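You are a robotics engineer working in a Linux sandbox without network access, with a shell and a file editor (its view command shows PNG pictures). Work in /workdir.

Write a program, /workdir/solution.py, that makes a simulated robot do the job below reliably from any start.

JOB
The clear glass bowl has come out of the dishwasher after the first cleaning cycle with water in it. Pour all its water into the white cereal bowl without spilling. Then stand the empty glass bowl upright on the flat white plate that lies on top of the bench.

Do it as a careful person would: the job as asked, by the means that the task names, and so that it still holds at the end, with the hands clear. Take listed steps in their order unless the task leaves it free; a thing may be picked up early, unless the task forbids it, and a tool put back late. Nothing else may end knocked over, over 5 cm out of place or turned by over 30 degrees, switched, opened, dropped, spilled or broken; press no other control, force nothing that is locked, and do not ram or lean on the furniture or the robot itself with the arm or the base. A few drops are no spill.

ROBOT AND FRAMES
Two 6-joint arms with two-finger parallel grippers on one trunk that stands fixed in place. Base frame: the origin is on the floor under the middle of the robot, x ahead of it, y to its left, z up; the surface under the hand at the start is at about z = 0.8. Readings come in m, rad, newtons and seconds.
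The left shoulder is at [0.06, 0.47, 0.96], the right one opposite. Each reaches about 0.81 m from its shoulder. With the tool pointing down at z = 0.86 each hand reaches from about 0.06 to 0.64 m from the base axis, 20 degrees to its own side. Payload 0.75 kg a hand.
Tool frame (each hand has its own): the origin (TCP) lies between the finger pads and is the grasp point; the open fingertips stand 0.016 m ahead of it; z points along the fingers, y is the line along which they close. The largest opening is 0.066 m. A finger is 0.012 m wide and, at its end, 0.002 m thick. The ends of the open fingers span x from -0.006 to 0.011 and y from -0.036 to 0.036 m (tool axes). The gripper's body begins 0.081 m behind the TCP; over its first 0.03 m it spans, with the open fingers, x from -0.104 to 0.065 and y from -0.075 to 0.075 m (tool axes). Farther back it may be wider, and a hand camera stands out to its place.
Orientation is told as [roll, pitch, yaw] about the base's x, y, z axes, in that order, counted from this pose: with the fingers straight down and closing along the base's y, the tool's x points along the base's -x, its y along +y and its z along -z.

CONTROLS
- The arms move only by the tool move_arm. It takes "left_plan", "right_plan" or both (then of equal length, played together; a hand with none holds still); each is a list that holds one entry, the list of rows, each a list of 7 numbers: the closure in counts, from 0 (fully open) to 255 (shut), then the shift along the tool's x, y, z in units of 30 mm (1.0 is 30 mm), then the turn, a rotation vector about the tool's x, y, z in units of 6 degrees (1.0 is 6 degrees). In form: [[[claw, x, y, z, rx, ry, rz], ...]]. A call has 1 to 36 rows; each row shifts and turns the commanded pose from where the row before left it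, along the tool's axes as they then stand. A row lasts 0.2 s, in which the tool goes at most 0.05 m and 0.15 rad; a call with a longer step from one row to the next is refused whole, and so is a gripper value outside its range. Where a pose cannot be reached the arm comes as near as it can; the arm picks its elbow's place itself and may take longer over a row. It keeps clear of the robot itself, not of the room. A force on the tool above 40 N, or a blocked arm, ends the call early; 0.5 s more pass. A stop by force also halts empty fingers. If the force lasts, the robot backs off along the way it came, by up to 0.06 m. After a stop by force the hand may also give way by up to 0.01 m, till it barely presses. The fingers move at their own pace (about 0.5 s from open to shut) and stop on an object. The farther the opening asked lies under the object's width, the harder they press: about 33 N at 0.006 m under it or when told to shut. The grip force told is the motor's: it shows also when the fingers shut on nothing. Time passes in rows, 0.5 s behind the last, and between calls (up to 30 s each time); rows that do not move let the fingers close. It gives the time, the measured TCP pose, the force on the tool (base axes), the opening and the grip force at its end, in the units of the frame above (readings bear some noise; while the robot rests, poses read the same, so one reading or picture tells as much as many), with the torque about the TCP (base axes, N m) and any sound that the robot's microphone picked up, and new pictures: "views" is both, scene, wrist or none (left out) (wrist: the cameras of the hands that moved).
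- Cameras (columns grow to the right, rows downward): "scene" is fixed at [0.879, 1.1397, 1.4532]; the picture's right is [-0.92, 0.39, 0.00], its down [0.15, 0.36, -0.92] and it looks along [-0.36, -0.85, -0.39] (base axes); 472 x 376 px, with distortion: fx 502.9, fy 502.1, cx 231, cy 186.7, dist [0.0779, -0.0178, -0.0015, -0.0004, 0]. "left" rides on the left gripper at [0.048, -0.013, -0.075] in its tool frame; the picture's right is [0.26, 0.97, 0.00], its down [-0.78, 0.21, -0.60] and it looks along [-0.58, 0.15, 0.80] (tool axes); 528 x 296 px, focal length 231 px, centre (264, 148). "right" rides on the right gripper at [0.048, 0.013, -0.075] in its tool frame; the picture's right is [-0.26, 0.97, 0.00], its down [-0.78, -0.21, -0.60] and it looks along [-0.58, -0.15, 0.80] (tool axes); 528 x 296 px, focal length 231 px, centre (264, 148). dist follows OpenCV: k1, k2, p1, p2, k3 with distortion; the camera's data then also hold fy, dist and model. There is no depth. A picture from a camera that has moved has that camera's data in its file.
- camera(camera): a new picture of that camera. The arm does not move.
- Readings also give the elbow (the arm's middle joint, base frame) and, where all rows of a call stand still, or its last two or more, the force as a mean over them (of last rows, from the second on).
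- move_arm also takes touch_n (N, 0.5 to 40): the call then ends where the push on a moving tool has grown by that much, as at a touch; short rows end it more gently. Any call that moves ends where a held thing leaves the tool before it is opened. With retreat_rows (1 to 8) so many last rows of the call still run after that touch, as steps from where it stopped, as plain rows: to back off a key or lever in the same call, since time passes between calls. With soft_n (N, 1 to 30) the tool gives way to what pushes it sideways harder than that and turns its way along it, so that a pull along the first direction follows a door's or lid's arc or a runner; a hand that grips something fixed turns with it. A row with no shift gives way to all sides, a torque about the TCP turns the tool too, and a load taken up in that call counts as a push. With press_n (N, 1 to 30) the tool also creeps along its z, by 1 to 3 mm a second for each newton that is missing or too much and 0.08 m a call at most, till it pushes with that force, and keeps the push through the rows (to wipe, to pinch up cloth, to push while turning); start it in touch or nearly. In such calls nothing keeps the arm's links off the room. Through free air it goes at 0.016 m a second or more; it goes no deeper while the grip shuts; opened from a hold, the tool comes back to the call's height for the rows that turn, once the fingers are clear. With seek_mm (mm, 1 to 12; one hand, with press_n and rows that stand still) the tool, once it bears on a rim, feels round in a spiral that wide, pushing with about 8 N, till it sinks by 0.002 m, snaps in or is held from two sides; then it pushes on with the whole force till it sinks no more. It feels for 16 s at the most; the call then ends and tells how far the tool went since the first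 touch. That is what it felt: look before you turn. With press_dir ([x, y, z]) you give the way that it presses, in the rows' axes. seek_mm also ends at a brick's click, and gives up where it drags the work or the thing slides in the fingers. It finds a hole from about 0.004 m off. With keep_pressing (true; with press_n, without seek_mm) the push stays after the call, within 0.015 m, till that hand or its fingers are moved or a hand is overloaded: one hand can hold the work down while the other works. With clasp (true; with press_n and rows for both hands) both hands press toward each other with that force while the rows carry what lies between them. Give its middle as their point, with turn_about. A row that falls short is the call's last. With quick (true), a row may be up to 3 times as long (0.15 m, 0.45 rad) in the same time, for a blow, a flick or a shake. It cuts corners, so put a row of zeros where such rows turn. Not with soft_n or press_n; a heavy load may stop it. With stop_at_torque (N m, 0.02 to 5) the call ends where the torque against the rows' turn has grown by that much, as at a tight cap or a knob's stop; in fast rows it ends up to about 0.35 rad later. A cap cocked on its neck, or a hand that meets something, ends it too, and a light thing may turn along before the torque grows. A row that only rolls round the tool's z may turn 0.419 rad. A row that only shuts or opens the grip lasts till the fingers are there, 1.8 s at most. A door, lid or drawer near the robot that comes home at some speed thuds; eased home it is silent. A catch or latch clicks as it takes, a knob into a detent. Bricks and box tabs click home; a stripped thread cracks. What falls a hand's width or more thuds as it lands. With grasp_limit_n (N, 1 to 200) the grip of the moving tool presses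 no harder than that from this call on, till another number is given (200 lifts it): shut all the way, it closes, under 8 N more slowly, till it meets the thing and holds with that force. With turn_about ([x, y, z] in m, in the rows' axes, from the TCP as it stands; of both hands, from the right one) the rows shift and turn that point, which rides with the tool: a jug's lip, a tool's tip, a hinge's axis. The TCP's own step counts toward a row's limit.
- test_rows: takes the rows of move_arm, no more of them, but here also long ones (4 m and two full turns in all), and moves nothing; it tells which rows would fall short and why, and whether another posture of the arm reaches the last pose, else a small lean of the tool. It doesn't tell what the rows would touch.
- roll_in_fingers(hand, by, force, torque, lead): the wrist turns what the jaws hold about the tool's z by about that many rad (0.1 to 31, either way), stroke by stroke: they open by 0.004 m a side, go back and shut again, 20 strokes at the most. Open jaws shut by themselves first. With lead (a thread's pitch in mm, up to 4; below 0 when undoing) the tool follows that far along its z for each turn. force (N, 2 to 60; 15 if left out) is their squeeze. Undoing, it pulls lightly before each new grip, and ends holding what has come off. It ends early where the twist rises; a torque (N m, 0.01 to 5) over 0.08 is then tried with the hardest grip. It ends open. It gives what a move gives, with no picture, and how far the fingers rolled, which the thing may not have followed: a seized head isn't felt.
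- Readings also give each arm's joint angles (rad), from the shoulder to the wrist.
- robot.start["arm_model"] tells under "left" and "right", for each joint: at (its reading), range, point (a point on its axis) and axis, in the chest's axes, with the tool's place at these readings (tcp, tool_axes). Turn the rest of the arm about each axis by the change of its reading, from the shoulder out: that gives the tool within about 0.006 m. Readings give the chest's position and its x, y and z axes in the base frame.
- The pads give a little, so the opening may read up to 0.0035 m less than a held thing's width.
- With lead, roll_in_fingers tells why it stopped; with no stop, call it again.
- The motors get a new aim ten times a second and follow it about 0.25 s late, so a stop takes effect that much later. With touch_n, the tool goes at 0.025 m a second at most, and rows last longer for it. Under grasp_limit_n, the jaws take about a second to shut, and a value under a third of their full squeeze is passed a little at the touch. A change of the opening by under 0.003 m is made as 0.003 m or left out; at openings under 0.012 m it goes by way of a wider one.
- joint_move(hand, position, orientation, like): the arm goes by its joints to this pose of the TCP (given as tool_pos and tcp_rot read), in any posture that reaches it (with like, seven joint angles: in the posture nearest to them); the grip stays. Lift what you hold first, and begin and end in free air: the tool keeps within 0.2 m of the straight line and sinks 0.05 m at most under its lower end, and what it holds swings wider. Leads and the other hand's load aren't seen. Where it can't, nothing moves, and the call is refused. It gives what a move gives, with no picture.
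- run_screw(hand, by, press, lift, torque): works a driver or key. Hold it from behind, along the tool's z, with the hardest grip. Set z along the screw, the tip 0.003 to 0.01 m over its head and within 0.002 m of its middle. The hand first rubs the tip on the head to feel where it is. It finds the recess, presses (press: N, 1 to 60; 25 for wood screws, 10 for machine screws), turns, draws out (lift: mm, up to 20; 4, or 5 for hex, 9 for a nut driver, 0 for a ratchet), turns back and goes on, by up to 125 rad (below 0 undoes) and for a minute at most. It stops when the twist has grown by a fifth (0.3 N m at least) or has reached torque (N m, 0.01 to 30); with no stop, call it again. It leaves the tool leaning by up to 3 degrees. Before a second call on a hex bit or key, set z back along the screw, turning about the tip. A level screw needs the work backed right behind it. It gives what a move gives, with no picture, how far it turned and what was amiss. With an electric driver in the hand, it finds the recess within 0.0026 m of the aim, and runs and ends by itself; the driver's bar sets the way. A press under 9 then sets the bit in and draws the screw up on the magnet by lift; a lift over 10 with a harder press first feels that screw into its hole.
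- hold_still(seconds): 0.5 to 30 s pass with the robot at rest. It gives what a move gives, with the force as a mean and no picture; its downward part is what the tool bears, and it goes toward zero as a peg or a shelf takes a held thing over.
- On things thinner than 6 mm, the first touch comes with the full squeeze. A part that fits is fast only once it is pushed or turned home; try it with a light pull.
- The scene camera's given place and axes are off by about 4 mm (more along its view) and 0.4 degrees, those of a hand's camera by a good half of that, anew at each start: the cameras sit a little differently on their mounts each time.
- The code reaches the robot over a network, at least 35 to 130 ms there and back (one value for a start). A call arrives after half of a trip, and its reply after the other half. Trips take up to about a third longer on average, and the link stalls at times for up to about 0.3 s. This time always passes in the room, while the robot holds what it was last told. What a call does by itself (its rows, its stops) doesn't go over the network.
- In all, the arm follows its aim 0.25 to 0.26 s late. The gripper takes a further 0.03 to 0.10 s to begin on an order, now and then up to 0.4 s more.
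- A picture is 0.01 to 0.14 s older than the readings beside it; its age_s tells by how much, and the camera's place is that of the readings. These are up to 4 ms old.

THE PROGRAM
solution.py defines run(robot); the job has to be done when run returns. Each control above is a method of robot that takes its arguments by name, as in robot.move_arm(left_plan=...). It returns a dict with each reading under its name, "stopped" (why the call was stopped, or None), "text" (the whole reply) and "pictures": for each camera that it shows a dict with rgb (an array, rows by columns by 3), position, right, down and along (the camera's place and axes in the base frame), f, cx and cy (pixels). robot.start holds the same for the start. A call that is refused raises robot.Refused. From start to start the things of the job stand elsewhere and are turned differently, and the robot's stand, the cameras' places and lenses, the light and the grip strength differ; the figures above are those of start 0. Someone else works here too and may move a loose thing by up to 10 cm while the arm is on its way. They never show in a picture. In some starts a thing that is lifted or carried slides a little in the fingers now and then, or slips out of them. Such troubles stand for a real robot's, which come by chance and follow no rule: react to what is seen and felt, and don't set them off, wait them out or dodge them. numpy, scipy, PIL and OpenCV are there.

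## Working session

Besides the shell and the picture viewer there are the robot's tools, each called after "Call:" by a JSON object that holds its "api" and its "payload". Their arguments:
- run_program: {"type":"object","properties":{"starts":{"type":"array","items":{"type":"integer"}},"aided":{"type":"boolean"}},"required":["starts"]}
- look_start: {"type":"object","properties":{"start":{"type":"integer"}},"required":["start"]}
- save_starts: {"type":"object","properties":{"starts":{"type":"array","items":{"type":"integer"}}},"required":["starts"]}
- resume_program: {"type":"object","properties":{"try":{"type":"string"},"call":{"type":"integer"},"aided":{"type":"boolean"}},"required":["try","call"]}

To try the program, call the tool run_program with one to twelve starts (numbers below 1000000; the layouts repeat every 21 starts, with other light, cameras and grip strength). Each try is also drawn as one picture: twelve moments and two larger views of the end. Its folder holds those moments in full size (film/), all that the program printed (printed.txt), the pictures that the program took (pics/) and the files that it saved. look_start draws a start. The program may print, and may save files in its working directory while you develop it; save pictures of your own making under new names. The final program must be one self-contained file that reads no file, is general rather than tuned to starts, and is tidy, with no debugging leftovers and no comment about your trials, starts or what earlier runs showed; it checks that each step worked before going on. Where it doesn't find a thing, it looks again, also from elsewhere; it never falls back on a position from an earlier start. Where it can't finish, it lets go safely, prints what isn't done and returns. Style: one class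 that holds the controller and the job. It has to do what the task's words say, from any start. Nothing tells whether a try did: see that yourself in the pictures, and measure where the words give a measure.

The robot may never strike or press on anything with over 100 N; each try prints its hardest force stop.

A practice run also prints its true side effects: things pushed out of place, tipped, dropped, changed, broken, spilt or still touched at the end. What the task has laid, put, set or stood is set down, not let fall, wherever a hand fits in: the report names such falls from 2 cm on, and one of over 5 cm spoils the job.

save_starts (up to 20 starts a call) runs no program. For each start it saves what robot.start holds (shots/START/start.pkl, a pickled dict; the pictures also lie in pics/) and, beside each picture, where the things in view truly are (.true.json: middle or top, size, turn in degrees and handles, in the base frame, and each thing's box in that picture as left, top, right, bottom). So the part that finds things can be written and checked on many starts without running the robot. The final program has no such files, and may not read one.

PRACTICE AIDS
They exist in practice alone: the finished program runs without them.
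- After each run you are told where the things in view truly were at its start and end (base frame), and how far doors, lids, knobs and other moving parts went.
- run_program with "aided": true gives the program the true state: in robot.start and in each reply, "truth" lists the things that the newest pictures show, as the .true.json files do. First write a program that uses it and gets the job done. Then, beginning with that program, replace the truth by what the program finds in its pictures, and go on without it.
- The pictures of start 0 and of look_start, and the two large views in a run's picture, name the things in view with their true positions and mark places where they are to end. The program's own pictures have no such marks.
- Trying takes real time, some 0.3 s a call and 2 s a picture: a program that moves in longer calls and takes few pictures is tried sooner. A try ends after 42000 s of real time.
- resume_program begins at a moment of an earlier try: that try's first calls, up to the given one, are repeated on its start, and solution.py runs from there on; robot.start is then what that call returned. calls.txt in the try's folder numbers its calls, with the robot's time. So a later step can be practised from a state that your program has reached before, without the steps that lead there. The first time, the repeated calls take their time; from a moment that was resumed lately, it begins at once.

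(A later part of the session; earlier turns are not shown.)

Call:
{"api": "run_program", "payload": {"starts": [1050,1051,1052,1053,1054,1055,1056,1057,1058,1059,1060]}}

```text
start 1050: the program ran to its end; ended at 89 s after 43 calls; force stops 0; side effects: none; picture: runs/031_start1050/film.png
truly, at the start (base frame, m): glass bowl middle [0.366, 0.075, 0.84], turned 41.0 degrees; used cereal bowl middle [0.498, 0.305, 0.834], turned -93.0 degrees; side plate middle [0.507, -0.241, 0.81], turned -47.0 degrees
truly, at the end (base frame, m): glass bowl middle [0.507, -0.236, 0.846], turned -79.0 degrees; used cereal bowl middle [0.498, 0.305, 0.834], turned -93.0 degrees; side plate middle [0.507, -0.241, 0.81], turned -47.0 degrees; used mug middle [0.4, -0.468, 0.847], turned -90.0 degrees
truly, parts that move: right bench drawer slides from 0 (shut) to 420 (open) mm: 0 at the start, 0 to 0 on the way, 0 at the end; kitchen scale tare button slides from 0 (shut) to 2 (open) mm: -0 at the start, -0 to -0 on the way, -0 at the end

start 1051: the program ran to its end; ended at 101 s after 43 calls; force stops 0; side effects: none; picture: runs/031_start1051/film.png
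truly, at the start (base frame, m): glass bowl middle [0.372, -0.08, 0.84], turned 175.0 degrees; used cereal bowl middle [0.351, 0.141, 0.834], turned 162.0 degrees; side plate middle [0.394, -0.338, 0.81], turned 50.0 degrees
truly, at the end (base frame, m): glass bowl middle [0.389, -0.33, 0.846], turned 67.0 degrees; used cereal bowl middle [0.351, 0.141, 0.834], turned 162.0 degrees; side plate middle [0.394, -0.338, 0.81], turned 50.0 degrees; used mug middle [0.4, -0.568, 0.847], turned -90.0 degrees
truly, parts that move: left bench drawer slides from 0 (shut) to 420 (open) mm: 0 at the start, 0 to 0 on the way, 0 at the end; right bench drawer slides from 0 (shut) to 420 (open) mm: 0 at the start, 0 to 0 on the way, 0 at the end; kitchen scale tare button slides from 0 (shut) to 2 (open) mm: -0 at the start, -0 to -0 on the way, -0 at the end

start 1052: the program ran to its end; ended at 180 s after 80 calls; force stops 0; side effects: none; picture: runs/031_start1052/film.png
truly, at the start (base frame, m): glass bowl middle [0.368, 0.112, 0.84], turned 35.0 degrees; used cereal bowl middle [0.335, 0.342, 0.834], turned -108.0 degrees; side plate middle [0.434, -0.139, 0.81], turned -108.0 degrees
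truly, at the end (base frame, m): glass bowl middle [0.424, -0.127, 0.846], turned -54.0 degrees; used cereal bowl middle [0.335, 0.342, 0.834], turned -108.0 degrees; side plate middle [0.434, -0.139, 0.81], turned -107.0 degrees; used mug middle [0.35, -0.518, 0.847], turned -90.0 degrees
truly, parts that move: right bench drawer slides from 0 (shut) to 420 (open) mm: 0 at the start, 0 to 0 on the way, 0 at the end; kitchen scale tare button slides from 0 (shut) to 2 (open) mm: -0 at the start, -0 to -0 on the way, -0 at the end; left bench drawer slides from 0 (shut) to 420 (open) mm: 0 at the start, 0 to 0 on the way, 0 at the end

start 1053: the program ran to its end; ended at 90 s after 42 calls; force stops 0; side effects: none; picture: runs/031_start1053/film.png
truly, at the start (base frame, m): glass bowl middle [0.48, 0.085, 0.84], turned -90.0 degrees; used cereal bowl middle [0.444, 0.328, 0.834], turned 97.0 degrees; side plate middle [0.493, -0.17, 0.81], turned 109.0 degrees
truly, at the end (base frame, m): glass bowl middle [0.493, -0.166, 0.846], turned 145.0 degrees; used cereal bowl middle [0.444, 0.328, 0.834], turned 97.0 degrees; side plate middle [0.493, -0.17, 0.81], turned 109.0 degrees; used mug middle [0.4, -0.518, 0.847], turned -90.0 degrees
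truly, parts that move: left bench drawer slides from 0 (shut) to 420 (open) mm: 0 at the start, 0 to 0 on the way, 0 at the end; right bench drawer slides from 0 (shut) to 420 (open) mm: 0 at the start, 0 to 0 on the way, 0 at the end; kitchen scale tare button slides from 0 (shut) to 2 (open) mm: -0 at the start, -0 to -0 on the way, -0 at the end

start 1054: the program ran to its end; ended at 97 s after 43 calls; force stops 0; side effects: none; picture: runs/031_start1054/film.png
truly, at the start (base frame, m): glass bowl middle [0.305, -0.104, 0.84], turned -164.0 degrees; used cereal bowl middle [0.399, 0.121, 0.834], turned -96.0 degrees; side plate middle [0.365, -0.358, 0.81], turned -57.0 degrees; measuring cup middle [0.574, 0.457, 0.828], turned -125.0 degrees; used mug middle [0.35, -0.568, 0.847], turned -90.0 degrees
truly, at the end (base frame, m): glass bowl middle [0.375, -0.366, 0.846], turned 74.0 degrees; used cereal bowl middle [0.399, 0.121, 0.834], turned -96.0 degrees; side plate middle [0.365, -0.358, 0.81], turned -57.0 degrees; used mug middle [0.35, -0.568, 0.847], turned -90.0 degrees
truly, parts that move: left bench drawer slides from 0 (shut) to 420 (open) mm: 0 at the start, 0 to 0 on the way, 0 at the end; right bench drawer slides from 0 (shut) to 420 (open) mm: 0 at the start, 0 to 0 on the way, 0 at the end; kitchen scale tare button slides from 0 (shut) to 2 (open) mm: -0 at the start, -0 to -0 on the way, -0 at the end

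start 1055: the program ran to its end; ended at 95 s after 43 calls; force stops 0; side effects: none; picture: runs/031_start1055/film.png
truly, at the start (base frame, m): glass bowl middle [0.467, -0.023, 0.84], turned 180.0 degrees; used cereal bowl middle [0.373, 0.294, 0.834], turned -143.0 degrees; side plate middle [0.427, -0.266, 0.81], turned 19.0 degrees
truly, at the end (base frame, m): glass bowl middle [0.423, -0.286, 0.846], turned 111.0 degrees; used cereal bowl middle [0.373, 0.294, 0.834], turned -143.0 degrees; side plate middle [0.427, -0.266, 0.81], turned 19.0 degrees; used mug middle [0.35, -0.518, 0.847], turned -90.0 degrees
truly, parts that move: left bench drawer slides from 0 (shut) to 420 (open) mm: 0 at the start, 0 to 0 on the way, 0 at the end; right bench drawer slides from 0 (shut) to 420 (open) mm: 0 at the start, 0 to 0 on the way, 0 at the end; kitchen scale tare button slides from 0 (shut) to 2 (open) mm: -0 at the start, -0 to -0 on the way, -0 at the end

start 1056: the program ran to its end; ended at 93 s after 42 calls; force stops 0; side effects: none; picture: runs/031_start1056/film.png
truly, at the start (base frame, m): glass bowl middle [0.43, -0.017, 0.84], turned 76.0 degrees; used cereal bowl middle [0.463, 0.199, 0.834], turned 28.0 degrees; side plate middle [0.482, -0.268, 0.81], turned -158.0 degrees; used mug middle [0.45, -0.518, 0.847], turned -90.0 degrees
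truly, at the end (base frame, m): glass bowl middle [0.489, -0.266, 0.846], turned -33.0 degrees; used cereal bowl middle [0.463, 0.199, 0.834], turned 28.0 degrees; side plate middle [0.482, -0.268, 0.81], turned -158.0 degrees; used mug middle [0.45, -0.518, 0.847], turned -90.0 degrees
truly, parts that move: left bench drawer slides from 0 (shut) to 420 (open) mm: 0 at the start, 0 to 0 on the way, 0 at the end; right bench drawer slides from 0 (shut) to 420 (open) mm: 0 at the start, 0 to 0 on the way, 0 at the end; kitchen scale tare button slides from 0 (shut) to 2 (open) mm: -0 at the start, -0 to -0 on the way, -0 at the end

start 1057: the program ran to its end; ended at 106 s after 54 calls; force stops 0; side effects: none; picture: runs/031_start1057/film.png
truly, at the start (base frame, m): glass bowl middle [0.566, 0.076, 0.84], turned 95.0 degrees; used cereal bowl middle [0.444, 0.294, 0.834], turned -100.0 degrees; side plate middle [0.473, -0.204, 0.81], turned -81.0 degrees
truly, at the end (base frame, m): glass bowl middle [0.477, -0.203, 0.846], turned 18.0 degrees; used cereal bowl middle [0.444, 0.294, 0.834], turned -100.0 degrees; side plate middle [0.473, -0.204, 0.81], turned -81.0 degrees; used mug middle [0.45, -0.518, 0.847], turned -90.0 degrees
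truly, parts that move: left bench drawer slides from 0 (shut) to 420 (open) mm: 0 at the start, 0 to 0 on the way, 0 at the end; right bench drawer slides from 0 (shut) to 420 (open) mm: 0 at the start, 0 to 0 on the way, 0 at the end

start 1058: the program ran to its end; ended at 92 s after 43 calls; force stops 0; side effects: none; picture: runs/031_start1058/film.png
truly, at the start (base frame, m): glass bowl middle [0.446, 0.052, 0.84], turned 141.0 degrees; used cereal bowl middle [0.432, 0.318, 0.834], turned 126.0 degrees; side plate middle [0.451, -0.278, 0.81], turned -156.0 degrees
truly, at the end (base frame, m): glass bowl middle [0.455, -0.275, 0.846], turned 15.0 degrees; used cereal bowl middle [0.432, 0.318, 0.834], turned 126.0 degrees; side plate middle [0.451, -0.278, 0.81], turned -156.0 degrees; used mug middle [0.4, -0.518, 0.847], turned -90.0 degrees
truly, parts that move: left bench drawer slides from 0 (shut) to 420 (open) mm: 0 at the start, 0 to 0 on the way, 0 at the end; right bench drawer slides from 0 (shut) to 420 (open) mm: 0 at the start, 0 to 0 on the way, 0 at the end; kitchen scale tare button slides from 0 (shut) to 2 (open) mm: -0 at the start, -0 to -0 on the way, -0 at the end

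start 1059: the program ran to its end; ended at 88 s after 43 calls; force stops 0; side effects: none; picture: runs/031_start1059/film.png
truly, at the start (base frame, m): glass bowl middle [0.43, 0.031, 0.84], turned -90.0 degrees; used cereal bowl middle [0.459, 0.235, 0.834], turned -137.0 degrees; side plate middle [0.405, -0.268, 0.81], turned -180.0 degrees
truly, at the end (base frame, m): glass bowl middle [0.399, -0.263, 0.846], turned 148.0 degrees; used cereal bowl middle [0.459, 0.235, 0.834], turned -137.0 degrees; side plate middle [0.405, -0.268, 0.81], turned -180.0 degrees; used mug middle [0.35, -0.468, 0.847], turned -90.0 degrees
truly, parts that move: kitchen scale tare button slides from 0 (shut) to 2 (open) mm: -0 at the start, -0 to -0 on the way, -0 at the end; right bench drawer slides from 0 (shut) to 420 (open) mm: 0 at the start, 0 to 0 on the way, 0 at the end

start 1060: the program ran to its end; ended at 101 s after 42 calls; force stops 0; side effects: none; picture: runs/031_start1060/film.png
truly, at the start (base frame, m): glass bowl middle [0.333, -0.092, 0.84], turned -90.0 degrees; used cereal bowl middle [0.37, 0.148, 0.834], turned -124.0 degrees; side plate middle [0.457, -0.321, 0.81], turned 165.0 degrees
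truly, at the end (base frame, m): glass bowl middle [0.453, -0.332, 0.846], turned 138.0 degrees; used cereal bowl middle [0.37, 0.148, 0.834], turned -124.0 degrees; side plate middle [0.457, -0.321, 0.81], turned 165.0 degrees; used mug middle [0.35, -0.568, 0.847], turned -90.0 degrees
truly, parts that move: right bench drawer slides from 0 (shut) to 420 (open) mm: 0 at the start, 0 to 0 on the way, 0 at the end; kitchen scale tare button slides from 0 (shut) to 2 (open) mm: -0 at the start, -0 to -0 on the way, -0 at the end
```

```bash
cd /workdir; cmp solution.py dev/main.py && echo same; ls runs | grep ^031; for d in runs/031_*; do echo "== $d: $(wc -c < $d/printed.txt) bytes; calls $(wc -l < $d/calls.txt)"; cat $d/printed.txt; done; ls runs/031_start1052 runs/031_start1052/film runs/031_start1052/pics
```

```text
same
031_start1050
031_start1051
031_start1052
031_start1053
031_start1054
031_start1055
031_start1056
031_start1057
031_start1058
031_start1059
031_start1060
== runs/031_start1050: 0 bytes; calls 43
== runs/031_start1051: 0 bytes; calls 43
== runs/031_start1052: 0 bytes; calls 80
== runs/031_start1053: 0 bytes; calls 42
== runs/031_start1054: 0 bytes; calls 43
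== runs/031_start1055: 0 bytes; calls 43
== runs/031_start1056: 0 bytes; calls 42
== runs/031_start1057: 0 bytes; calls 54
== runs/031_start1058: 0 bytes; calls 43
== runs/031_start1059: 0 bytes; calls 43
== runs/031_start1060: 0 bytes; calls 42
runs/031_start1052:
calls.txt
film
film.png
pics
printed.txt
solution.py

runs/031_start1052/film:
00_0s.png
01_14s.png
02_27s.png
03_38s.png
04_53s.png
05_65s.png
06_86s.png
07_105s.png
08_128s.png
09_145s.png
10_166s.png
11_180s.png

runs/031_start1052/pics:
000_left.json
000_left.png
000_right.json
000_right.png
000_scene.json
000_scene.png
002_right.json
002_right.png
003_right.json
003_right.png
006_left.json
006_left.png
007_left.json
007_left.png
008_scene.json
008_scene.png
009_left.json
009_left.png
010_scene.json
010_scene.png
011_left.json
011_left.png
012_left.json
012_left.png
013_left.json
013_left.png
018_left.json
018_left.png
020_left.json
020_left.png
020_scene.json
020_scene.png
021_left.json
021_left.png
021_scene.json
021_scene.png
025_left.json
025_left.png
027_left.json
027_left.png
027_scene.json
027_scene.png
032_left.json
032_left.png
034_right.json
034_right.png
036_scene.json
036_scene.png
037_right.json
037_right.png
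039_right.json
039_right.png
040_right.json
040_right.png
041_right.json
041_right.png
043_right.json
043_right.png
045_right.json
045_right.png
046_right.json
046_right.png
047_right.json
047_right.png
048_right.json
048_right.png
050_right.json
050_right.png
051_right.json
051_right.png
053_left.json
053_left.png
055_left.json
055_left.png
056_left.json
056_left.png
057_left.json
057_left.png
059_left.json
059_left.png
060_left.json
060_left.png
061_scene.json
061_scene.png
063_right.json
063_right.png
065_right.json
065_right.png
066_right.json
066_right.png
068_right.json
068_right.png
069_right.json
069_right.png
070_right.json
070_right.png
072_right.json
072_right.png
073_right.json
073_right.png
075_left.json
075_left.png
077_left.json
077_left.png
078_left.json
078_left.png
079_left.json
079_left.png
080_left.json
080_left.png
082_left.json
082_left.png
083_scene.json
083_scene.png
085_right.json
085_right.png
087_right.json
087_right.png
088_right.json
088_right.png
092_right.json
092_right.png
094_right.json
094_right.png
094_scene.json
094_scene.png
098_right.json
098_right.png
099_scene.json
099_scene.png
```

```bash
cd /workdir; cat solution.py
```

```text
"""Pours the glass bowl's water into the cereal bowl, then stands the glass bowl on the plate.

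The glass bowl is pinched by its wall and carried low. The hand that reaches the cereal bowl pours and sets the
glass bowl down; the hand that reaches the plate takes it from there. The bowl's own frame has its origin under its
foot, z up its axis and x from the pinched wall to the lip that it pours over.
"""
import cv2
import numpy as np
from scipy import ndimage
from scipy.spatial.transform import Rotation

UP = np.array([0.0, 0.0, 1.0])
TOOL_DOWN = np.diag([-1.0, 1.0, -1.0])
SIDE = {"left": 1, "right": -1}
OTHER = {"left": "right", "right": "left"}
UPPER_ARM, FOREARM, HAND = 0.306, 0.3, 0.2
OPEN, AJAR, LOOSE, SHUT = 0, 60, 110, 255

# The bench and the things on it, in metres. Rims, the berths that the carried glass bowl gives the other things
# and its wall are given as (radius, height).
BENCH_Z, STAND_X, STAND_Z = 0.8, 0.19, 0.84
CELL = 0.005
BENCH = np.stack(np.meshgrid(np.arange(0.2, 0.69, CELL), np.arange(-0.52, 0.521, CELL), indexing="ij"), -1)
RIM = {"plate": (0.1, 0.019), "cereal": (0.075, 0.067), "glass": (0.074, 0.078)}
TAKEN_FOR = {"plate": [], "cereal": ["plate"], "glass": ["plate", "cereal"]}
BERTH = {"plate": (0.125, 0.019), "cereal": (0.115, 0.075)}
WALL = [(0.04, 0.0), (0.06, 0.02), (0.07, 0.045), (0.08, 0.078)]
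PLATE_WELL = 0.006
PINCH, LIP = np.array([-0.077, 0.0, 0.079]), np.array([0.078, 0.0, 0.079])

GRIP_DEPTH, GRIP_LEAN, GRIP_SLANT = 0.042, np.radians(20), np.radians(12)
CLEARANCE = 0.02
SLIDE_LIMIT, SLIDE_UNKNOWN = 0.019, 0.028
CHECK_TILT, DRY_TILT, FULL_TILT = 32, 90, 105
TRIES = 8


def about(axis, angle):
    """Rotation matrices about a base axis (0, 1, 2) for one angle or an array of them."""
    turns = Rotation.from_rotvec(np.outer(angle, np.eye(3)[axis]))
    return turns.as_matrix().reshape(np.shape(angle) + (3, 3))


def bearing(vector):
    return np.arctan2(vector[..., 1], vector[..., 0])


def heading(angle):
    return np.stack([np.cos(angle), np.sin(angle)], -1)


def length(vector):
    return np.linalg.norm(vector, axis=-1)


def ease(count):
    """Fractions from 0 to 1 that start and end slowly."""
    return (1 - np.cos(np.linspace(0, np.pi, int(count) + 1))) / 2


def above(spots, height=0.0):
    """Points at a height over spots of the bench."""
    return np.insert(spots, 2, BENCH_Z + height, axis=-1)


def circle(radius, height, angles=np.linspace(0, 2 * np.pi, 64, endpoint=False)):
    return np.insert(radius * heading(angles), 2, height, axis=-1)


def lattice(*axes):
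    return np.stack(np.meshgrid(*axes, indexing="ij"), -1).reshape(-1, len(axes))


def refine(score, trials, spread):
    """The best parameters and their score, found by sampling ever closer round the best trials."""
    rng = np.random.default_rng(0)
    for scale in 0.65 ** np.arange(6):
        best = trials[np.argsort(score(trials))[-16:]]
        trials = np.concatenate([best, np.repeat(best, 30, 0) + scale * rng.normal(0, spread, (480, len(spread)))])
    scores = score(trials)
    return trials[scores.argmax()], scores.max()


def project(view, points):
    offset = points - view["position"]
    depth = np.maximum(offset @ view["along"], 1e-3)
    x, y = offset @ view["right"] / depth, offset @ view["down"] / depth
    if "dist" in view:
        k1, k2, p1, p2, k3 = view["dist"]
        r = np.minimum(x * x + y * y, 2.0)
        gain = 1 + k1 * r + k2 * r ** 2 + k3 * r ** 3
        x, y = x * gain + 2 * p1 * x * y + p2 * (r + 2 * x * x), y * gain + p1 * (r + 2 * y * y) + 2 * p2 * x * y
    return np.stack([view["f"] * x + view["cx"], view.get("fy", view["f"]) * y + view["cy"]], -1) - 0.5


def sample(layer, pixels):
    """A layer's values at rows of pixels; zero outside the picture."""
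    return cv2.remap(layer, np.clip(pixels, -9, 9999).astype(np.float32), None, cv2.INTER_LINEAR)


def line_field(rgb, blur, floor):
    """How clearly a line runs through each pixel, as a vector at twice the angle of the line's normal."""
    grey = cv2.GaussianBlur(np.log(rgb.mean(2, dtype=np.float32) + floor), (0, 0), 0.7)
    gx, gy = cv2.Sobel(grey, -1, 1, 0) / 8, cv2.Sobel(grey, -1, 0, 1) / 8
    tensor = cv2.GaussianBlur(np.dstack([gx * gx - gy * gy, 2 * gx * gy, gx * gx + gy * gy]), (0, 0), blur)
    return tensor[..., :2] / (tensor[..., 2:] + 0.014 ** 2)


def line_match(field, curves):
    """How well the lines of a field follow curves of pixels, from -1 to 1 at each of their points."""
    tangent = np.gradient(curves, axis=1)
    twice, lines = 2 * np.arctan2(tangent[..., 0], -tangent[..., 1]), sample(field, curves)
    return lines[..., 0] * np.cos(twice) + lines[..., 1] * np.sin(twice)


def study(picture):
    """Adds layers to a picture: what the fingers leave in sight, china, bare wood, edges and lines of glass."""
    def morph(mask, operation, size):
        return cv2.morphologyEx(mask.astype(np.float32), operation, np.ones((size, size)))

    soft = cv2.GaussianBlur(picture["rgb"].astype(np.float32) + 4, (0, 0), 1.0)
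    light, warmth = soft.mean(2), np.log(soft[..., 0] / soft[..., 2])
    bench = sample(np.dstack([light, warmth]), project(picture, above(BENCH[16::2, ::2]))).reshape(-1, 2)
    bench = bench[bench[:, 0] >= 0.55 * np.percentile(bench[:, 0], 98)]
    wood_light, wood_warmth = np.median(bench[bench[:, 1] > np.percentile(bench[:, 1], 90) - 0.12], axis=0)
    seen = 1 - morph(morph(light < 0.45 * wood_light, cv2.MORPH_OPEN, 7), cv2.MORPH_DILATE, 7)
    pale = np.clip((wood_warmth - warmth - 0.09) / 0.15, 0, 1)
    white = pale * np.clip((light / max(wood_light, 1) - 0.7) / 0.25, 0, 1)
    china = morph(morph(white > 0.85, cv2.MORPH_CLOSE, 5), cv2.MORPH_OPEN, 15)
    edges = line_field(picture["rgb"], 0.7, 4) * seen[..., None]
    lines = edges * (1 - morph(china, cv2.MORPH_GRADIENT, 11))[..., None]
    grain = cv2.GaussianBlur(np.dstack([lines, seen]), (0, 0), 30)
    lines -= seen[..., None] * grain[..., :2] / (grain[..., 2:] + 1e-3)
    return dict(picture, seen=seen, warmth=warmth, white=white * seen, dull=(1 - white) * seen,
                wood=(1 - pale) * seen, edges=edges, lines=lines)


def rim_match(view, name, place, margin):
    """How well a thing's rim fits a view; place(ring) lays a ring of the thing at each pose that is tried."""
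    radius, height = RIM[name]
    rim = project(view, place(circle(radius, height)))
    if name == "glass":
        return line_match(view["lines"], rim).mean(1)
    inside = sample(view["white"], project(view, place(circle(radius - margin, height))))
    outside = sample(view["dull"], project(view, place(circle(radius + margin, height))))
    return (0.6 * inside * outside + 0.4 * line_match(view["edges"], rim)).mean(1)


class Job:
    def __init__(self, robot):
        self.robot = robot
        self.state = robot.start
        self.aim = {hand: self.pose(hand) for hand in SIDE}
        self.claw = {hand: OPEN for hand in SIDE}
        self.tries = {hand: 0 for hand in SIDE}
        self.shoulder, self.eye = {}, {}
        for hand in SIDE:
            self.shoulder[hand] = np.add(robot.start["arm_model"][hand]["point"][1], robot.start["chest position"])
            (tcp, axes), picture = self.pose(hand), robot.start["pictures"][hand]
            ray = picture["along"] - 0.19 * picture["down"]
            self.eye[hand] = axes.T @ (picture["position"] - tcp), axes.T @ ray / length(ray)
        self.at, self.in_scene = {}, {}
        self.front, self.bare, self.surveys = None, None, 0
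        self.parked, self.holder = set(), None
        self.yaw, self.slide, self.sag, self.clearance = 0.0, 0.0, 0.02, CLEARANCE

    # The arms

    def pose(self, hand):
        return (np.array(self.state[hand + "_tool_pos"]),
                Rotation.from_euler("xyz", self.state[hand + "_tcp_rot"]).as_matrix() @ TOOL_DOWN)

    def joints(self, hand, tcp, axes):
        """Joint angles for tool poses, and how far the wrist then is from the shoulder."""
        wrist = tcp - HAND * axes[..., 2] - self.shoulder[hand]
        waist, reach = bearing(wrist), length(wrist)
        bend = np.arccos(np.clip((reach ** 2 - UPPER_ARM ** 2 - FOREARM ** 2) / (2 * UPPER_ARM * FOREARM), -1, 1))
        upper = np.arccos(wrist[..., 2] / reach) - np.arctan2(FOREARM * np.sin(bend),
                                                              UPPER_ARM + FOREARM * np.cos(bend))
        rest = np.swapaxes(about(2, waist) @ about(1, upper + bend), -1, -2) @ axes
        return np.stack([waist, upper, bend, bearing(rest[..., 2]), np.arccos(np.clip(rest[..., 2, 2], -1, 1)),
                         np.arctan2(rest[..., 2, 1], -rest[..., 2, 0])], -1), reach

    def forward(self, hand, q):
        upper = about(2, q[:, 0]) @ about(1, q[:, 1])
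        fore = upper @ about(1, q[:, 2])
        axes = fore @ about(2, q[:, 3]) @ about(1, q[:, 4]) @ about(2, q[:, 5])
        return self.shoulder[hand] + UPPER_ARM * upper[..., 2] + FOREARM * fore[..., 2] + HAND * axes[..., 2], axes

    def margin(self, hand, tcp, axes):
        """What the arm has to spare at these poses, in millimetres of reach or the like of a joint's range."""
        q, reach = self.joints(hand, tcp, axes)
        _, upper, bend, roll, wrist, spin = np.moveaxis(np.degrees(q), -1, 0)
        return np.min([590 - 1000 * reach, 4 * (79 - upper), 2 * (155 - bend), 2 * (170 - abs(roll)),
                       2 * (wrist - 10), 4 * (124 - wrist), 2 * (170 - abs(spin))], axis=0)

    def follow(self, hand, tcp, axes, step=0.045, rest=0, views="none"):
        """Leads the tool through poses; tells whether it got through them all."""
        rows, (p, r) = [], self.aim[hand]
        for p_next, r_next in zip(np.reshape(tcp, (-1, 3)), np.reshape(axes, (-1, 3, 3))):
            spin = Rotation.from_matrix(r.T @ r_next).as_rotvec()
            count = int(np.ceil(max(1, length(p_next - p) / step, length(spin) / 0.14)))
            shift, spin = (p_next - p) / count, spin / count
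            for _ in range(count):
                rows.append([self.claw[hand], *(r.T @ shift / 0.03).tolist(), *(np.degrees(spin) / 6).tolist()])
                p, r = p + shift, r @ Rotation.from_rotvec(spin).as_matrix()
        rows += [[self.claw[hand], 0, 0, 0, 0, 0, 0]] * rest
        self.parked.discard(hand)
        for first in range(0, len(rows), 36):
            self.state = self.robot.move_arm(**{hand + "_plan": [rows[first:first + 36]]}, views=views)
            if self.state["stopped"] or "out of reach" in self.state["text"]:
                self.aim[hand] = self.pose(hand)
                return False
        self.aim[hand] = p, r
        return True

    def travel(self, hand, tcp, axes, views="none"):
        """Takes an empty hand through free air, by its joints and never under the straight line."""
        start = self.aim[hand][0]
        q0, q1 = self.joints(hand, *self.aim[hand])[0], self.joints(hand, tcp, axes)[0]
        t = ease(max(4, abs(q1 - q0).max() / 0.085, length(tcp - start) / 0.027))[1:]
        path, turns = self.forward(hand, q0 + np.outer(t, q1 - q0))
        path[:, 2] = np.maximum(path[:, 2], start[2] + t * (tcp[2] - start[2]))
        return self.follow(hand, path, turns, views=views)

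    def park(self, hand):
        if hand not in self.parked and self.travel(hand, np.array([0.27, 0.3 * SIDE[hand], 1.12]), TOOL_DOWN):
            self.parked.add(hand)

    # Seeing

    def look(self, hand, target, distance, axes=None):
        """Brings a hand's camera to a view of a point through its open fingers."""
        self.park(OTHER[hand])
        place, ray = self.eye[hand]
        if axes is None:
            axes = about(2, bearing(target - self.shoulder[hand])) @ about(1, -0.1) @ TOOL_DOWN
        tcp = target - axes @ (place + distance * ray)
        wrist = tcp - HAND * axes[:, 2] - self.shoulder[hand]
        tcp[:2] -= max(0, length(wrist) - 0.565) * wrist[:2] / length(wrist[:2])
        self.claw[hand] = OPEN
        self.travel(hand, tcp, axes, "wrist")
        return self.view(hand)

    def picture(self, camera):
        if camera not in self.state.get("pictures", {}):
            self.state = {**self.state, "pictures": self.robot.camera(camera=camera)["pictures"]}
        return self.state["pictures"][camera]

    def view(self, camera):
        """The camera's newest picture with its layers, and the point that its errors of aim turn about."""
        return dict(study(self.picture(camera)), pivot=self.pose(camera)[0] if camera in SIDE else None)

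    def fit(self, view, name, spot, span, pinched_at=None):
        """Where a thing stands within a span of a spot, and how well it fits. A hand's camera may be tilted.

        With a bearing at which the glass bowl is to be pinched, its rim has to show clearly just there.
        """
        riding = view["pivot"] is not None
        pivot = view["pivot"] if riding else np.zeros(3)
        base = self.ground(spot) if name == "glass" else 0.0

        def placing(trials):
            tilt = Rotation.from_rotvec(np.insert(trials[:, 2:], 2, 0, axis=1)).as_matrix()
            feet = above(spot + trials[:, None, :2], base) - pivot
            return lambda ring: pivot + (feet + ring) @ tilt

        def score(trials):
            match = rim_match(view, name, placing(trials), 0.004 if riding else 0.008)
            if name == "glass":
                match -= 2 * length(trials[:, 2:]) ** 2 + (length(spot + trials[:, :2] - self.at["cereal"]) < 0.125)
            return match - length(trials[:, 2:]) ** 2

        steps = np.arange(-span, span + 0.001, 0.004 if name == "glass" else 0.008)
        best, match = refine(score, lattice(steps, steps, [0], [0]), [0.004, 0.004, 0.04 * riding, 0.04 * riding])
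        if pinched_at is not None:
            arc = placing(best[None])(circle(*RIM[name], pinched_at + np.radians(np.arange(-30, 31, 5))))
            match *= line_match(view["lines"], project(view, arc)).mean() > 0.23
        return spot + best[:2], match

    def survey(self, *names):
        """Seeks things all over the bench, each time from other places; gives the views, the scene camera's last."""
        rows, distance = [((0.44,), 0.45), ((0.36, 0.53), 0.36), ((0.4, 0.58), 0.3)][min(self.surveys, 2)]
        sweep = np.array([0.1, 0.3]) if len(rows) == 1 else np.array([0.0, 0.15, 0.3]) + 0.015 * (self.surveys % 5)
        self.surveys += 1
        views = [self.look(hand, above([x, y * side]), distance, about(2, -0.3 * side) @ TOOL_DOWN)
                 for hand, side in reversed(SIDE.items()) for x in rows for y in sweep]
        scene, spots = self.view("scene"), above(BENCH.reshape(-1, 1, 2))
        for name in names:
            total, weight = 0, 1
            for view in views + [scene] * (name != "glass"):
                match = rim_match(view, name, lambda ring: spots + ring[::2], 0.012)
                total += ndimage.maximum_filter(match.reshape(BENCH.shape[:2]), 9)
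                weight += sample(view["seen"], project(view, spots + circle(*RIM[name])[::8])).mean(1)
< truncated lines 295-405 >
...(self, spot):
        return PLATE_WELL if length(spot - self.at["plate"]) < RIM["plate"][0] else 0.0

    def gap(self, spots):
        """The free way from spots to the cereal bowl or the plate, whichever is nearer."""
        return np.min([length(spots - self.at[name]) - RIM[name][0] for name in ("cereal", "plate")], axis=0)

    def grips(self, hand, spots):
        """The ways that the bowl's frame may point for a hand at each spot, and how good each is."""
        spots = spots[..., None, :]
        yaws = bearing(spots - self.shoulder[hand][:2]) + SIDE[hand] * np.radians(np.arange(-45, 151, 7.5))
        tcp, axes = self.tool(hand, above(spots), about(2, yaws))
        merit = np.minimum(self.margin(hand, tcp + 0.05 * UP, axes), self.margin(hand, tcp - 0.1 * axes[..., 2], axes))
        knuckle = (tcp + axes @ [0, -0.06 * SIDE[hand], -0.07])[..., :2]
        return yaws, np.minimum(merit, 2000 * (length(knuckle - self.at["cereal"]) - RIM["cereal"][0] - 0.025))

    def best_yaw(self, hand, spot, wanted):
        yaws, merit = self.grips(hand, spot)
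        return yaws[np.argmax(np.minimum(merit, 50) - 12 * abs(yaws - wanted))]

    def reaches(self, hand):
        return self.grips(hand, self.at["glass"])[1].max() > 5

    def free_spot(self, hands, near):
        """A bare spot for the glass bowl that the hands reach well, near the given places."""
        spots, bare = BENCH[::3, ::3].reshape(-1, 2), self.bare[::3, ::3].ravel()
        fitting = (self.gap(spots) > 0.1) & (length(spots - near[0]) < 0.4)
        spots, bare = spots[fitting], bare[fitting]
        margin = np.min([self.grips(hand, spots)[1].max(1) for hand in hands], axis=0)
        room = np.minimum(self.gap(spots), 0.13) + np.minimum(spots[:, 0] - self.front, 0.11)
        merit = np.minimum(margin, 50) + 2 * np.minimum(margin, 15) + 600 * room + 200 * bare
        return spots[np.argmax(merit - 100 * sum(length(spots - place) for place in near))]

    def glide(self, spots, bowl_axes):
        """Feet for the bowl over a row of spots: low, yet clear of what is under it, and rising in good time."""
        points = np.concatenate([circle(*ring)[::4] for ring in WALL]) @ np.swapaxes(bowl_axes, -1, -2)
        under = points[..., :2] + spots[:, None]
        floor = np.where(under[..., 0] < STAND_X, STAND_Z - BENCH_Z, 0.005)
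        for name, (radius, height) in BERTH.items():
            floor = np.maximum(floor, height * (length(under - self.at[name]) < radius))
        need, index = (floor + self.clearance + self.sag - points[..., 2]).max(1), np.arange(len(spots))
        return above(spots, (need - 0.012 * abs(index[:, None] - index)).max(1))

    def pour_path(self, plan, tilts):
        """Poses of the bowl that bring its lip over the middle of the cereal bowl as it tilts.

        A plan gives the bowl's yaw when upright and at full tilt, and how far round the cereal bowl it starts.
        """
        yaw = np.interp(tilts, [0, FULL_TILT], plan[:2])
        round_by = plan[2] * np.cos(np.interp(tilts, [0, 24], [0, np.pi / 2])) ** 2
        back = np.interp(tilts, [0, 20, 40, 60, 100], [0.115, 0.05, 0.02, 0.008, 0.0])
        back += (about(1, np.radians(tilts)) @ LIP)[:, 0]
        bowl_axes = about(2, yaw) @ about(1, np.radians(tilts))
        return self.glide(self.at["cereal"] - back[:, None] * heading(yaw + round_by), bowl_axes), bowl_axes

    def pour_start(self, plan):
        return self.pour_path(plan, np.zeros(1))[0][0, :2]

    def plan_pour(self, hand):
        """The arm's margin for the best pour and its plan. A good pour starts over the bench, near the glass bowl."""
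        options, ahead = [], bearing(self.at["cereal"] - self.shoulder[hand][:2])
        for first, change, round_by in lattice(np.arange(50, 121, 10), [0, 15, 30], np.arange(0, 76, 15)):
            plan = SIDE[hand] * np.radians([first, first + change, round_by]) + [ahead, ahead, 0]
            feet, bowl_axes = self.pour_path(plan, np.array([0, 8, 16, 24, 40, 60, 80, FULL_TILT]))
            margin = self.margin(hand, *self.tool(hand, feet, bowl_axes)).min()
            merit = min(margin, 52) + min(margin, 35) + np.minimum(feet[:3, 0] - self.front, 0.07) @ [400, 150, 300]
            merit -= 0.1 * change + 0.3 * round_by + 100 * length(feet[0, :2] - self.at["glass"])
            options.append((merit, margin, tuple(plan)))
        return max(options)[1:]

    # Handling the glass bowl

    def take(self, hand, wanted):
        """Pinches the bowl's wall, at about the wanted yaw, and lifts it; tells whether the grip is good.

        So as not to repeat a fault, a hand's further tries come from other sides and reach to other depths.
        """
        wanted += 0.5 * np.sin(2 * self.tries[hand])
        self.slide = -0.003 - 0.004 * (self.tries[hand] % 3)
        self.tries[hand] += 1
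        self.find_glass(hand, wanted)
        if hand in self.parked or not self.reaches(hand):
            return False
        self.yaw = self.best_yaw(hand, self.at["glass"], wanted)
        tcp, axes = self.standing(hand)
        for height, tolerance in ((0.1, 0.028), (0.08, 0.012)):
            if not self.follow(hand, tcp - height * axes[:, 2], axes, step=0.025, views="wrist"):
                return False
            view = self.view(hand)
            spot, match = self.fit(view, "glass", self.at["glass"], 0.016, self.yaw + np.pi)
            elsewhere, rival = self.fit(view, "glass", self.at["glass"], 0.1)
            if (match < 0.2 or length(spot - self.at["glass"]) > tolerance
                    or rival > 1.2 * match and length(elsewhere - spot) > 0.015):
                return False
            self.at["glass"] = spot
            tcp, axes = self.standing(hand)
        self.claw[hand] = AJAR
        down = np.linspace(0.07, 0, 7)[:, None]
        if not (self.follow(hand, tcp - down * axes[:, 2], [axes] * len(down)) and self.settle(hand, tcp)):
            self.release(hand)
            return False
        self.claw[hand], self.holder = SHUT, hand
        self.follow(hand, *self.aim[hand], rest=1)
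        if self.is_holding(hand) and self.follow(hand, self.aim[hand][0] + 0.048 * UP, axes, 0.012, views="wrist"):
            self.sag = np.clip(self.aim[hand][0][2] - self.pose(hand)[0][2] - 0.01, 0.012, 0.03)
            if self.is_firm(hand):
                return True
        self.set_down(hand)
        return False

    def standing(self, hand):
        """The tool's pose on the bowl as it stands at its spot."""
        return self.tool(hand, above(self.at["glass"], self.ground(self.at["glass"])), about(2, self.yaw))

    def settle(self, hand, tcp):
        """Makes up for the joints' friction; fails where something keeps the tool far from its place."""
        for _ in range(2):
            error = tcp - self.pose(hand)[0]
            if length(error) < 0.004:
                break
            if length(error) > 0.025 or not self.follow(hand, self.aim[hand][0] + error, self.aim[hand][1]):
                return False
        return True

    def carry(self, hand, goal, yaw):
        """Carries the bowl upright and low to a spot; tells whether it got there.

        Near full stretch the joints' friction can read as a force that stops the arm. It goes on while it gains way.
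        """
        for attempt in range(TRIES):
            start = self.at["glass"]
            t = ease(max(4, length(goal - start) / 0.018, abs(yaw - self.yaw) / 0.085))
            bowl_axes = about(2, self.yaw + t * (yaw - self.yaw))
            feet = self.glide(start + np.outer(t, goal - start), bowl_axes)
            if self.follow(hand, *self.tool(hand, feet, bowl_axes), step=0.032, views="both"):
                self.at["glass"], self.yaw = goal, yaw
                return True
            self.locate_held(hand)
            gained = length(goal - start) - length(goal - self.at["glass"])
            if not self.is_holding(hand) or attempt > 1 and gained < 0.003:
                break
        return False

    def locate_held(self, hand):
        """Takes the upright bowl's spot and yaw from the hand's readings."""
        tcp, axes = self.pose(hand)
        bowl_axes = axes @ self.grip_axes(hand).T
        self.at["glass"] = (tcp - self.tool(hand, np.zeros(3), bowl_axes)[0])[:2]
        self.yaw += bearing(bowl_axes[:, 0] @ about(2, self.yaw))

    def set_down(self, hand):
        """Lowers the bowl where it is until it stands, and lets go."""
        if self.is_holding(hand):
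            self.slide = min(self.slide, 0.012)
            tcp, axes = self.standing(hand)
            self.follow(hand, tcp - 0.012 * UP, axes, step=0.007)
        self.release(hand)

    def release(self, hand):
        tcp, axes = self.aim[hand]
        self.claw[hand], self.holder = LOOSE, None
        self.follow(hand, tcp + 0.006 * UP, axes, rest=2)
        self.follow(hand, tcp - 0.1 * axes[:, 2] + 0.02 * UP, axes, step=0.015)

    def put(self, hand, spot):
        if self.is_holding(hand) and not self.carry(hand, spot, self.best_yaw(hand, spot, self.yaw)):
            self.put_aside(hand)
        else:
            self.set_down(hand)

    def put_aside(self, hand):
        """Sets the bowl down on the nearest free spot."""
        here = self.at["glass"]
        on_bench = self.bare.ravel()[length(BENCH - here).argmin()]
        if self.is_holding(hand) and not (on_bench and self.gap(here) > 0.105):
            spot = self.free_spot([hand], [here, here])
            self.carry(hand, spot, self.best_yaw(hand, spot, self.yaw))
        self.set_down(hand)

    def bring_within_reach(self, hand, next_place):
        """Has the other hand move the bowl if this one can't get at it; tells whether it could already."""
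        if self.reaches(hand):
            return True
        giver = OTHER[hand]
        if not self.reaches(giver):
            self.survey("glass")
            return False
        spot = self.free_spot(SIDE, [self.at["glass"], next_place, next_place])
        if self.take(giver, self.best_yaw(giver, spot, bearing(spot - self.shoulder[giver][:2]))):
            self.put(giver, spot)
        return False

    def pour(self, hand, plan):
        """Tilts the held bowl over the cereal bowl and rights it again; tells whether it was tilted all the way."""
        for _ in range(3):
            if not (self.carry(hand, self.pour_start(plan), plan[0]) and self.is_firm(hand)):
                return False
            if not self.has_moved("cereal"):
                break
            plan = self.plan_pour(hand)[1]
        else:
            return False
        rows = 9 + 10 * abs(plan[2])
        begin = self.tool(hand, *self.pour_path(plan, CHECK_TILT * ease(rows)))
        slowly = np.concatenate([np.linspace(CHECK_TILT, DRY_TILT, 36), np.linspace(DRY_TILT, FULL_TILT, 5)[1:]])
        finish = self.tool(hand, *self.pour_path(plan, slowly))
        path = [np.concatenate([first, second[3::3]]) for first, second in zip(begin, finish)]
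        ready = self.follow(hand, *begin, views="both") and self.is_firm(hand, SLIDE_LIMIT + 0.004)
        nudged = self.has_moved("cereal")
        poured = ready and not nudged and self.follow(hand, *finish, rest=3)
        self.retrace(hand, *path)
        self.clearance = self.clearance + 0.02 if nudged else CLEARANCE
        return poured

    def retrace(self, hand, tcp, axes):
        """Goes back to the start of a path from the pose of it that the tool is nearest to."""
        for _ in range(3):
            nearest = length((axes - self.aim[hand][1]).reshape(-1, 9)).argmin()
            if self.follow(hand, tcp[nearest::-1], axes[nearest::-1], views="wrist"):
                return

    # The job

    def empty_glass(self, placer):
        """Pours, sets the bowl down where the placing hand can take it, and looks whether it is empty."""
        hand, pours = max(SIDE, key=lambda hand: self.plan_pour(hand)[0]), 0
        self.measure(hand, "cereal")
        for _ in range(2 * TRIES):
            if self.has_moved("cereal"):
                self.measure(hand, "cereal")
            margin, plan = self.plan_pour(hand)
            if margin < 0:
                raise RuntimeError("no arm can pour where the cereal bowl stands")
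            handover = self.free_spot({hand, placer}, [self.pour_start(plan), self.at["plate"]])
            if not (self.bring_within_reach(hand, self.pour_start(plan)) and self.take(hand, plan[0])):
                continue
            poured = self.pour(hand, plan)
            if poured and self.is_firm(hand, SLIDE_UNKNOWN) and self.gap(handover) > 0.1:
                self.put(hand, handover)
            else:
                self.put_aside(hand)
            if poured and not self.has_water(self.find_glass(hand, self.yaw)):
                return
            pours += poured
            if pours > 1:
                print("The glass bowl was tilted all the way twice, but it could not be seen to be empty.")
                return
        raise RuntimeError("the glass bowl could not be emptied")

    def stand_on_plate(self, hand):
        """Stands the bowl on the plate, and looks whether it stands in the middle."""
        self.measure(hand, "plate")
        for _ in range(2 * TRIES):
            if not (self.bring_within_reach(hand, self.at["plate"])
                    and self.take(hand, bearing(self.at["glass"] - self.shoulder[hand][:2]))):
                continue
            if not self.carry_over_plate(hand):
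                self.put_aside(hand)
                continue
            self.set_down(hand)
            self.find_glass(hand, self.yaw)
            self.has_moved("plate")
            if length(self.at["glass"] - self.at["plate"]) < 0.035:
                return
        raise RuntimeError("the glass bowl would not stand in the middle of the plate")

    def carry_over_plate(self, hand):
        """Brings the held bowl over the plate, wherever that now is, and measures how it hangs in the fingers."""
        for _ in range(3):
            goal = self.at["plate"]
            if not self.carry(hand, goal, self.best_yaw(hand, goal, SIDE[hand] * np.pi / 4)):
                break
            if not self.has_moved("plate"):
                self.is_firm(hand)
                return True
        return False

    def run(self):
        to_do = ["pour the water into the cereal bowl", "stand the glass bowl on the plate"]
        try:
            self.map_bench(self.survey(*RIM))
            placer = max(SIDE, key=lambda hand: self.grips(hand, self.at["plate"])[1].max())
            for step in (self.empty_glass, self.stand_on_plate):
                step(placer)
                to_do.pop(0)
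        except (RuntimeError, self.robot.Refused) as trouble:
            print(f"Not done: {'; '.join(to_do)}. Reason: {trouble}.")
            if self.holder:
                self.put_aside(self.holder)
        for hand in SIDE:
            self.park(hand)


def run(robot):
    Job(robot).run()
```

```bash
cd /workdir; sed -n 290,410p solution.py
```

```text
            total, weight = 0, 1
            for view in views + [scene] * (name != "glass"):
                match = rim_match(view, name, lambda ring: spots + ring[::2], 0.012)
                total += ndimage.maximum_filter(match.reshape(BENCH.shape[:2]), 9)
                weight += sample(view["seen"], project(view, spots + circle(*RIM[name])[::8])).mean(1)
            merit = ndimage.uniform_filter(total / weight.reshape(total.shape), 5)
            for other in TAKEN_FOR[name]:
                merit[length(BENCH - self.at[other]) < RIM[other][0] + 0.04] = -1
            self.at[name] = BENCH.reshape(-1, 2)[merit.argmax()]
            if name != "glass":
                self.in_scene[name] = self.fit(scene, name, self.at[name], 0.05)
        return views + [scene]

    def map_bench(self, views):
        """Finds the bench's front edge, and where nothing but the things of the job would be in the bowl's way."""
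        wood = np.array([sample(view["wood"], project(view, above(BENCH))) > 0.5 for view in views])
        wood = ndimage.median_filter(wood, (1, 3, 3))
        self.front = np.median(BENCH[wood[-1].argmax(0), 0, 0])
        clear = wood.any(0) | (BENCH[..., 0] < self.front + 0.03)
        for name in RIM:
            clear |= length(BENCH - self.at[name]) < RIM[name][0] + 0.05
        self.bare = (ndimage.distance_transform_edt(clear) * CELL > 0.08) & (BENCH[..., 0] > self.front + 0.05)

    def measure(self, hand, name):
        """Measures the place of the cereal bowl or the plate from nearby, helped by the scene camera."""
        for _ in range(TRIES):
            guess = self.at[name]
            view = self.look(hand, above(guess, RIM[name][1]), 0.12 + 2 * RIM[name][0])
            spot, match = self.fit(view, name, guess, 0.12)
            if match < 0.45:
                self.survey(name)
                continue
            self.at[name] = spot
            if length(spot - guess) > 0.04:
                continue
            scene = self.view("scene")
            self.in_scene[name] = seen, match = self.fit(scene, name, spot, 0.04)
            if match > 0.4 and length(seen - spot) < 0.05:
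                sight = spot - scene["position"][:2]
                sight /= length(sight)
                self.at[name] = spot + 0.55 * (seen - spot) - 0.35 * sight * (sight @ (seen - spot))
            return
        raise RuntimeError(f"the {name} could not be made out")

    def has_moved(self, name):
        """Tells by the scene camera whether the cereal bowl or the plate has moved, and follows it."""
        scene, (before, match_before) = self.view("scene"), self.in_scene[name]
        now, match = self.fit(scene, name, before, 0.11)
        if min(match, match_before) < 0.35 or length(now - before) < 0.012:
            return False
        self.at[name] = self.at[name] + now - before
        self.in_scene[name] = now, match
        return True

    def find_glass(self, hand, wanted):
        """Looks at the standing glass bowl from nearby, following or seeking it if it is not where it was."""
        lost = False
        for _ in range(TRIES):
            if not self.reaches(hand) and self.reaches(OTHER[hand]):
                hand = OTHER[hand]
            guess = self.at["glass"]
            axes = about(2, self.best_yaw(hand, guess, wanted)) @ self.grip_axes(hand)
            distance = 0.33 if lost else 0.27
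            view = self.look(hand, above(guess, self.ground(guess) + RIM["glass"][1]), distance, axes)
            spot, match = self.fit(view, "glass", guess, 0.12)
            if match > (0.26 if length(spot - guess) < 0.06 else 0.38):
                self.at["glass"], lost = spot, False
                if length(spot - guess) < 0.035:
                    return view
                continue
            if lost:
                self.survey("glass")
            lost = not lost
        raise RuntimeError("the glass bowl was not found standing upright")

    def has_water(self, view):
        """Water shows as a disc that is less warm in colour than the wood round it."""
        rings = np.stack([circle(radius, 0.012) for radius in (0.01, 0.02, 0.03, 0.07, 0.08)])
        pixels = project(view, above(self.at["glass"]) + rings)
        warmth = np.where(sample(view["seen"], pixels) > 0.99, sample(view["warmth"], pixels), np.nan)
        return np.nanmedian(warmth[3:]) - np.nanmedian(warmth[:3]) > 0.06

    def is_holding(self, hand):
        return self.state[hand + "_gripper_width"] > 0.0015

    def is_firm(self, hand, limit=SLIDE_LIMIT):
        """Measures from the near rim how far the bowl has slid in the fingers; tells whether the grip is good."""
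        picture, (tcp, axes) = self.picture(hand), self.pose(hand)
        field, wall = line_field(picture["rgb"], 2.5, 20), about(1, -GRIP_LEAN)
        bowl_axes = axes @ self.grip_axes(hand).T
        arc = circle(-PINCH[0], PINCH[2], np.pi - SIDE[hand] * np.radians(np.linspace(-25, 75, 36))) - PINCH

        def score(trials):
            turn = Rotation.from_rotvec(trials[:, 1:] @ wall[:, :2].T).as_matrix()
            rim = arc @ np.swapaxes(turn, 1, 2) + (GRIP_DEPTH - trials[:, None, :1]) * wall[:, 2]
            match = line_match(field, project(picture, tcp + rim @ bowl_axes.T)).mean(1)
            return match - 0.25 * abs(trials[:, 1:]).sum(1) - 2 * np.maximum(trials[:, 0], 0)

        trials = lattice(np.arange(-0.012, 0.03, 0.002), np.linspace(-0.3, 0.3, 11), np.linspace(-0.1, 0.2, 5))
        (slide, swing, hang), match = refine(score, trials, [0.001, 0.02, 0.02])
        self.slide = np.clip(slide, 0, SLIDE_UNKNOWN) if match > 0.35 else SLIDE_UNKNOWN
        pinched = self.is_holding(hand) and self.state[hand + "_gripper_width"] < 0.01
        return pinched and self.slide < limit and max(abs(swing), hang) < 0.25

    # Planning

    def grip_axes(self, hand):
        """The tool's axes in the bowl's frame."""
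        return about(1, -GRIP_LEAN) @ about(2, -SIDE[hand] * np.pi / 2) @ TOOL_DOWN @ about(1, -GRIP_SLANT)

    def tool(self, hand, feet, bowl_axes):
        """The tool's poses for poses of the bowl that it holds."""
        pinch = PINCH - (GRIP_DEPTH - self.slide) * about(1, -GRIP_LEAN)[:, 2]
        return feet + bowl_axes @ pinch, bowl_axes @ self.grip_axes(hand)

    def ground(self, spot):
        return PLATE_WELL if length(spot - self.at["plate"]) < RIM["plate"][0] else 0.0

    def gap(self, spots):
        """The free way from spots to the cereal bowl or the plate, whichever is nearer."""
        return np.min([length(spots - self.at[name]) - RIM[name][0] for name in ("cereal", "plate")], axis=0)
```

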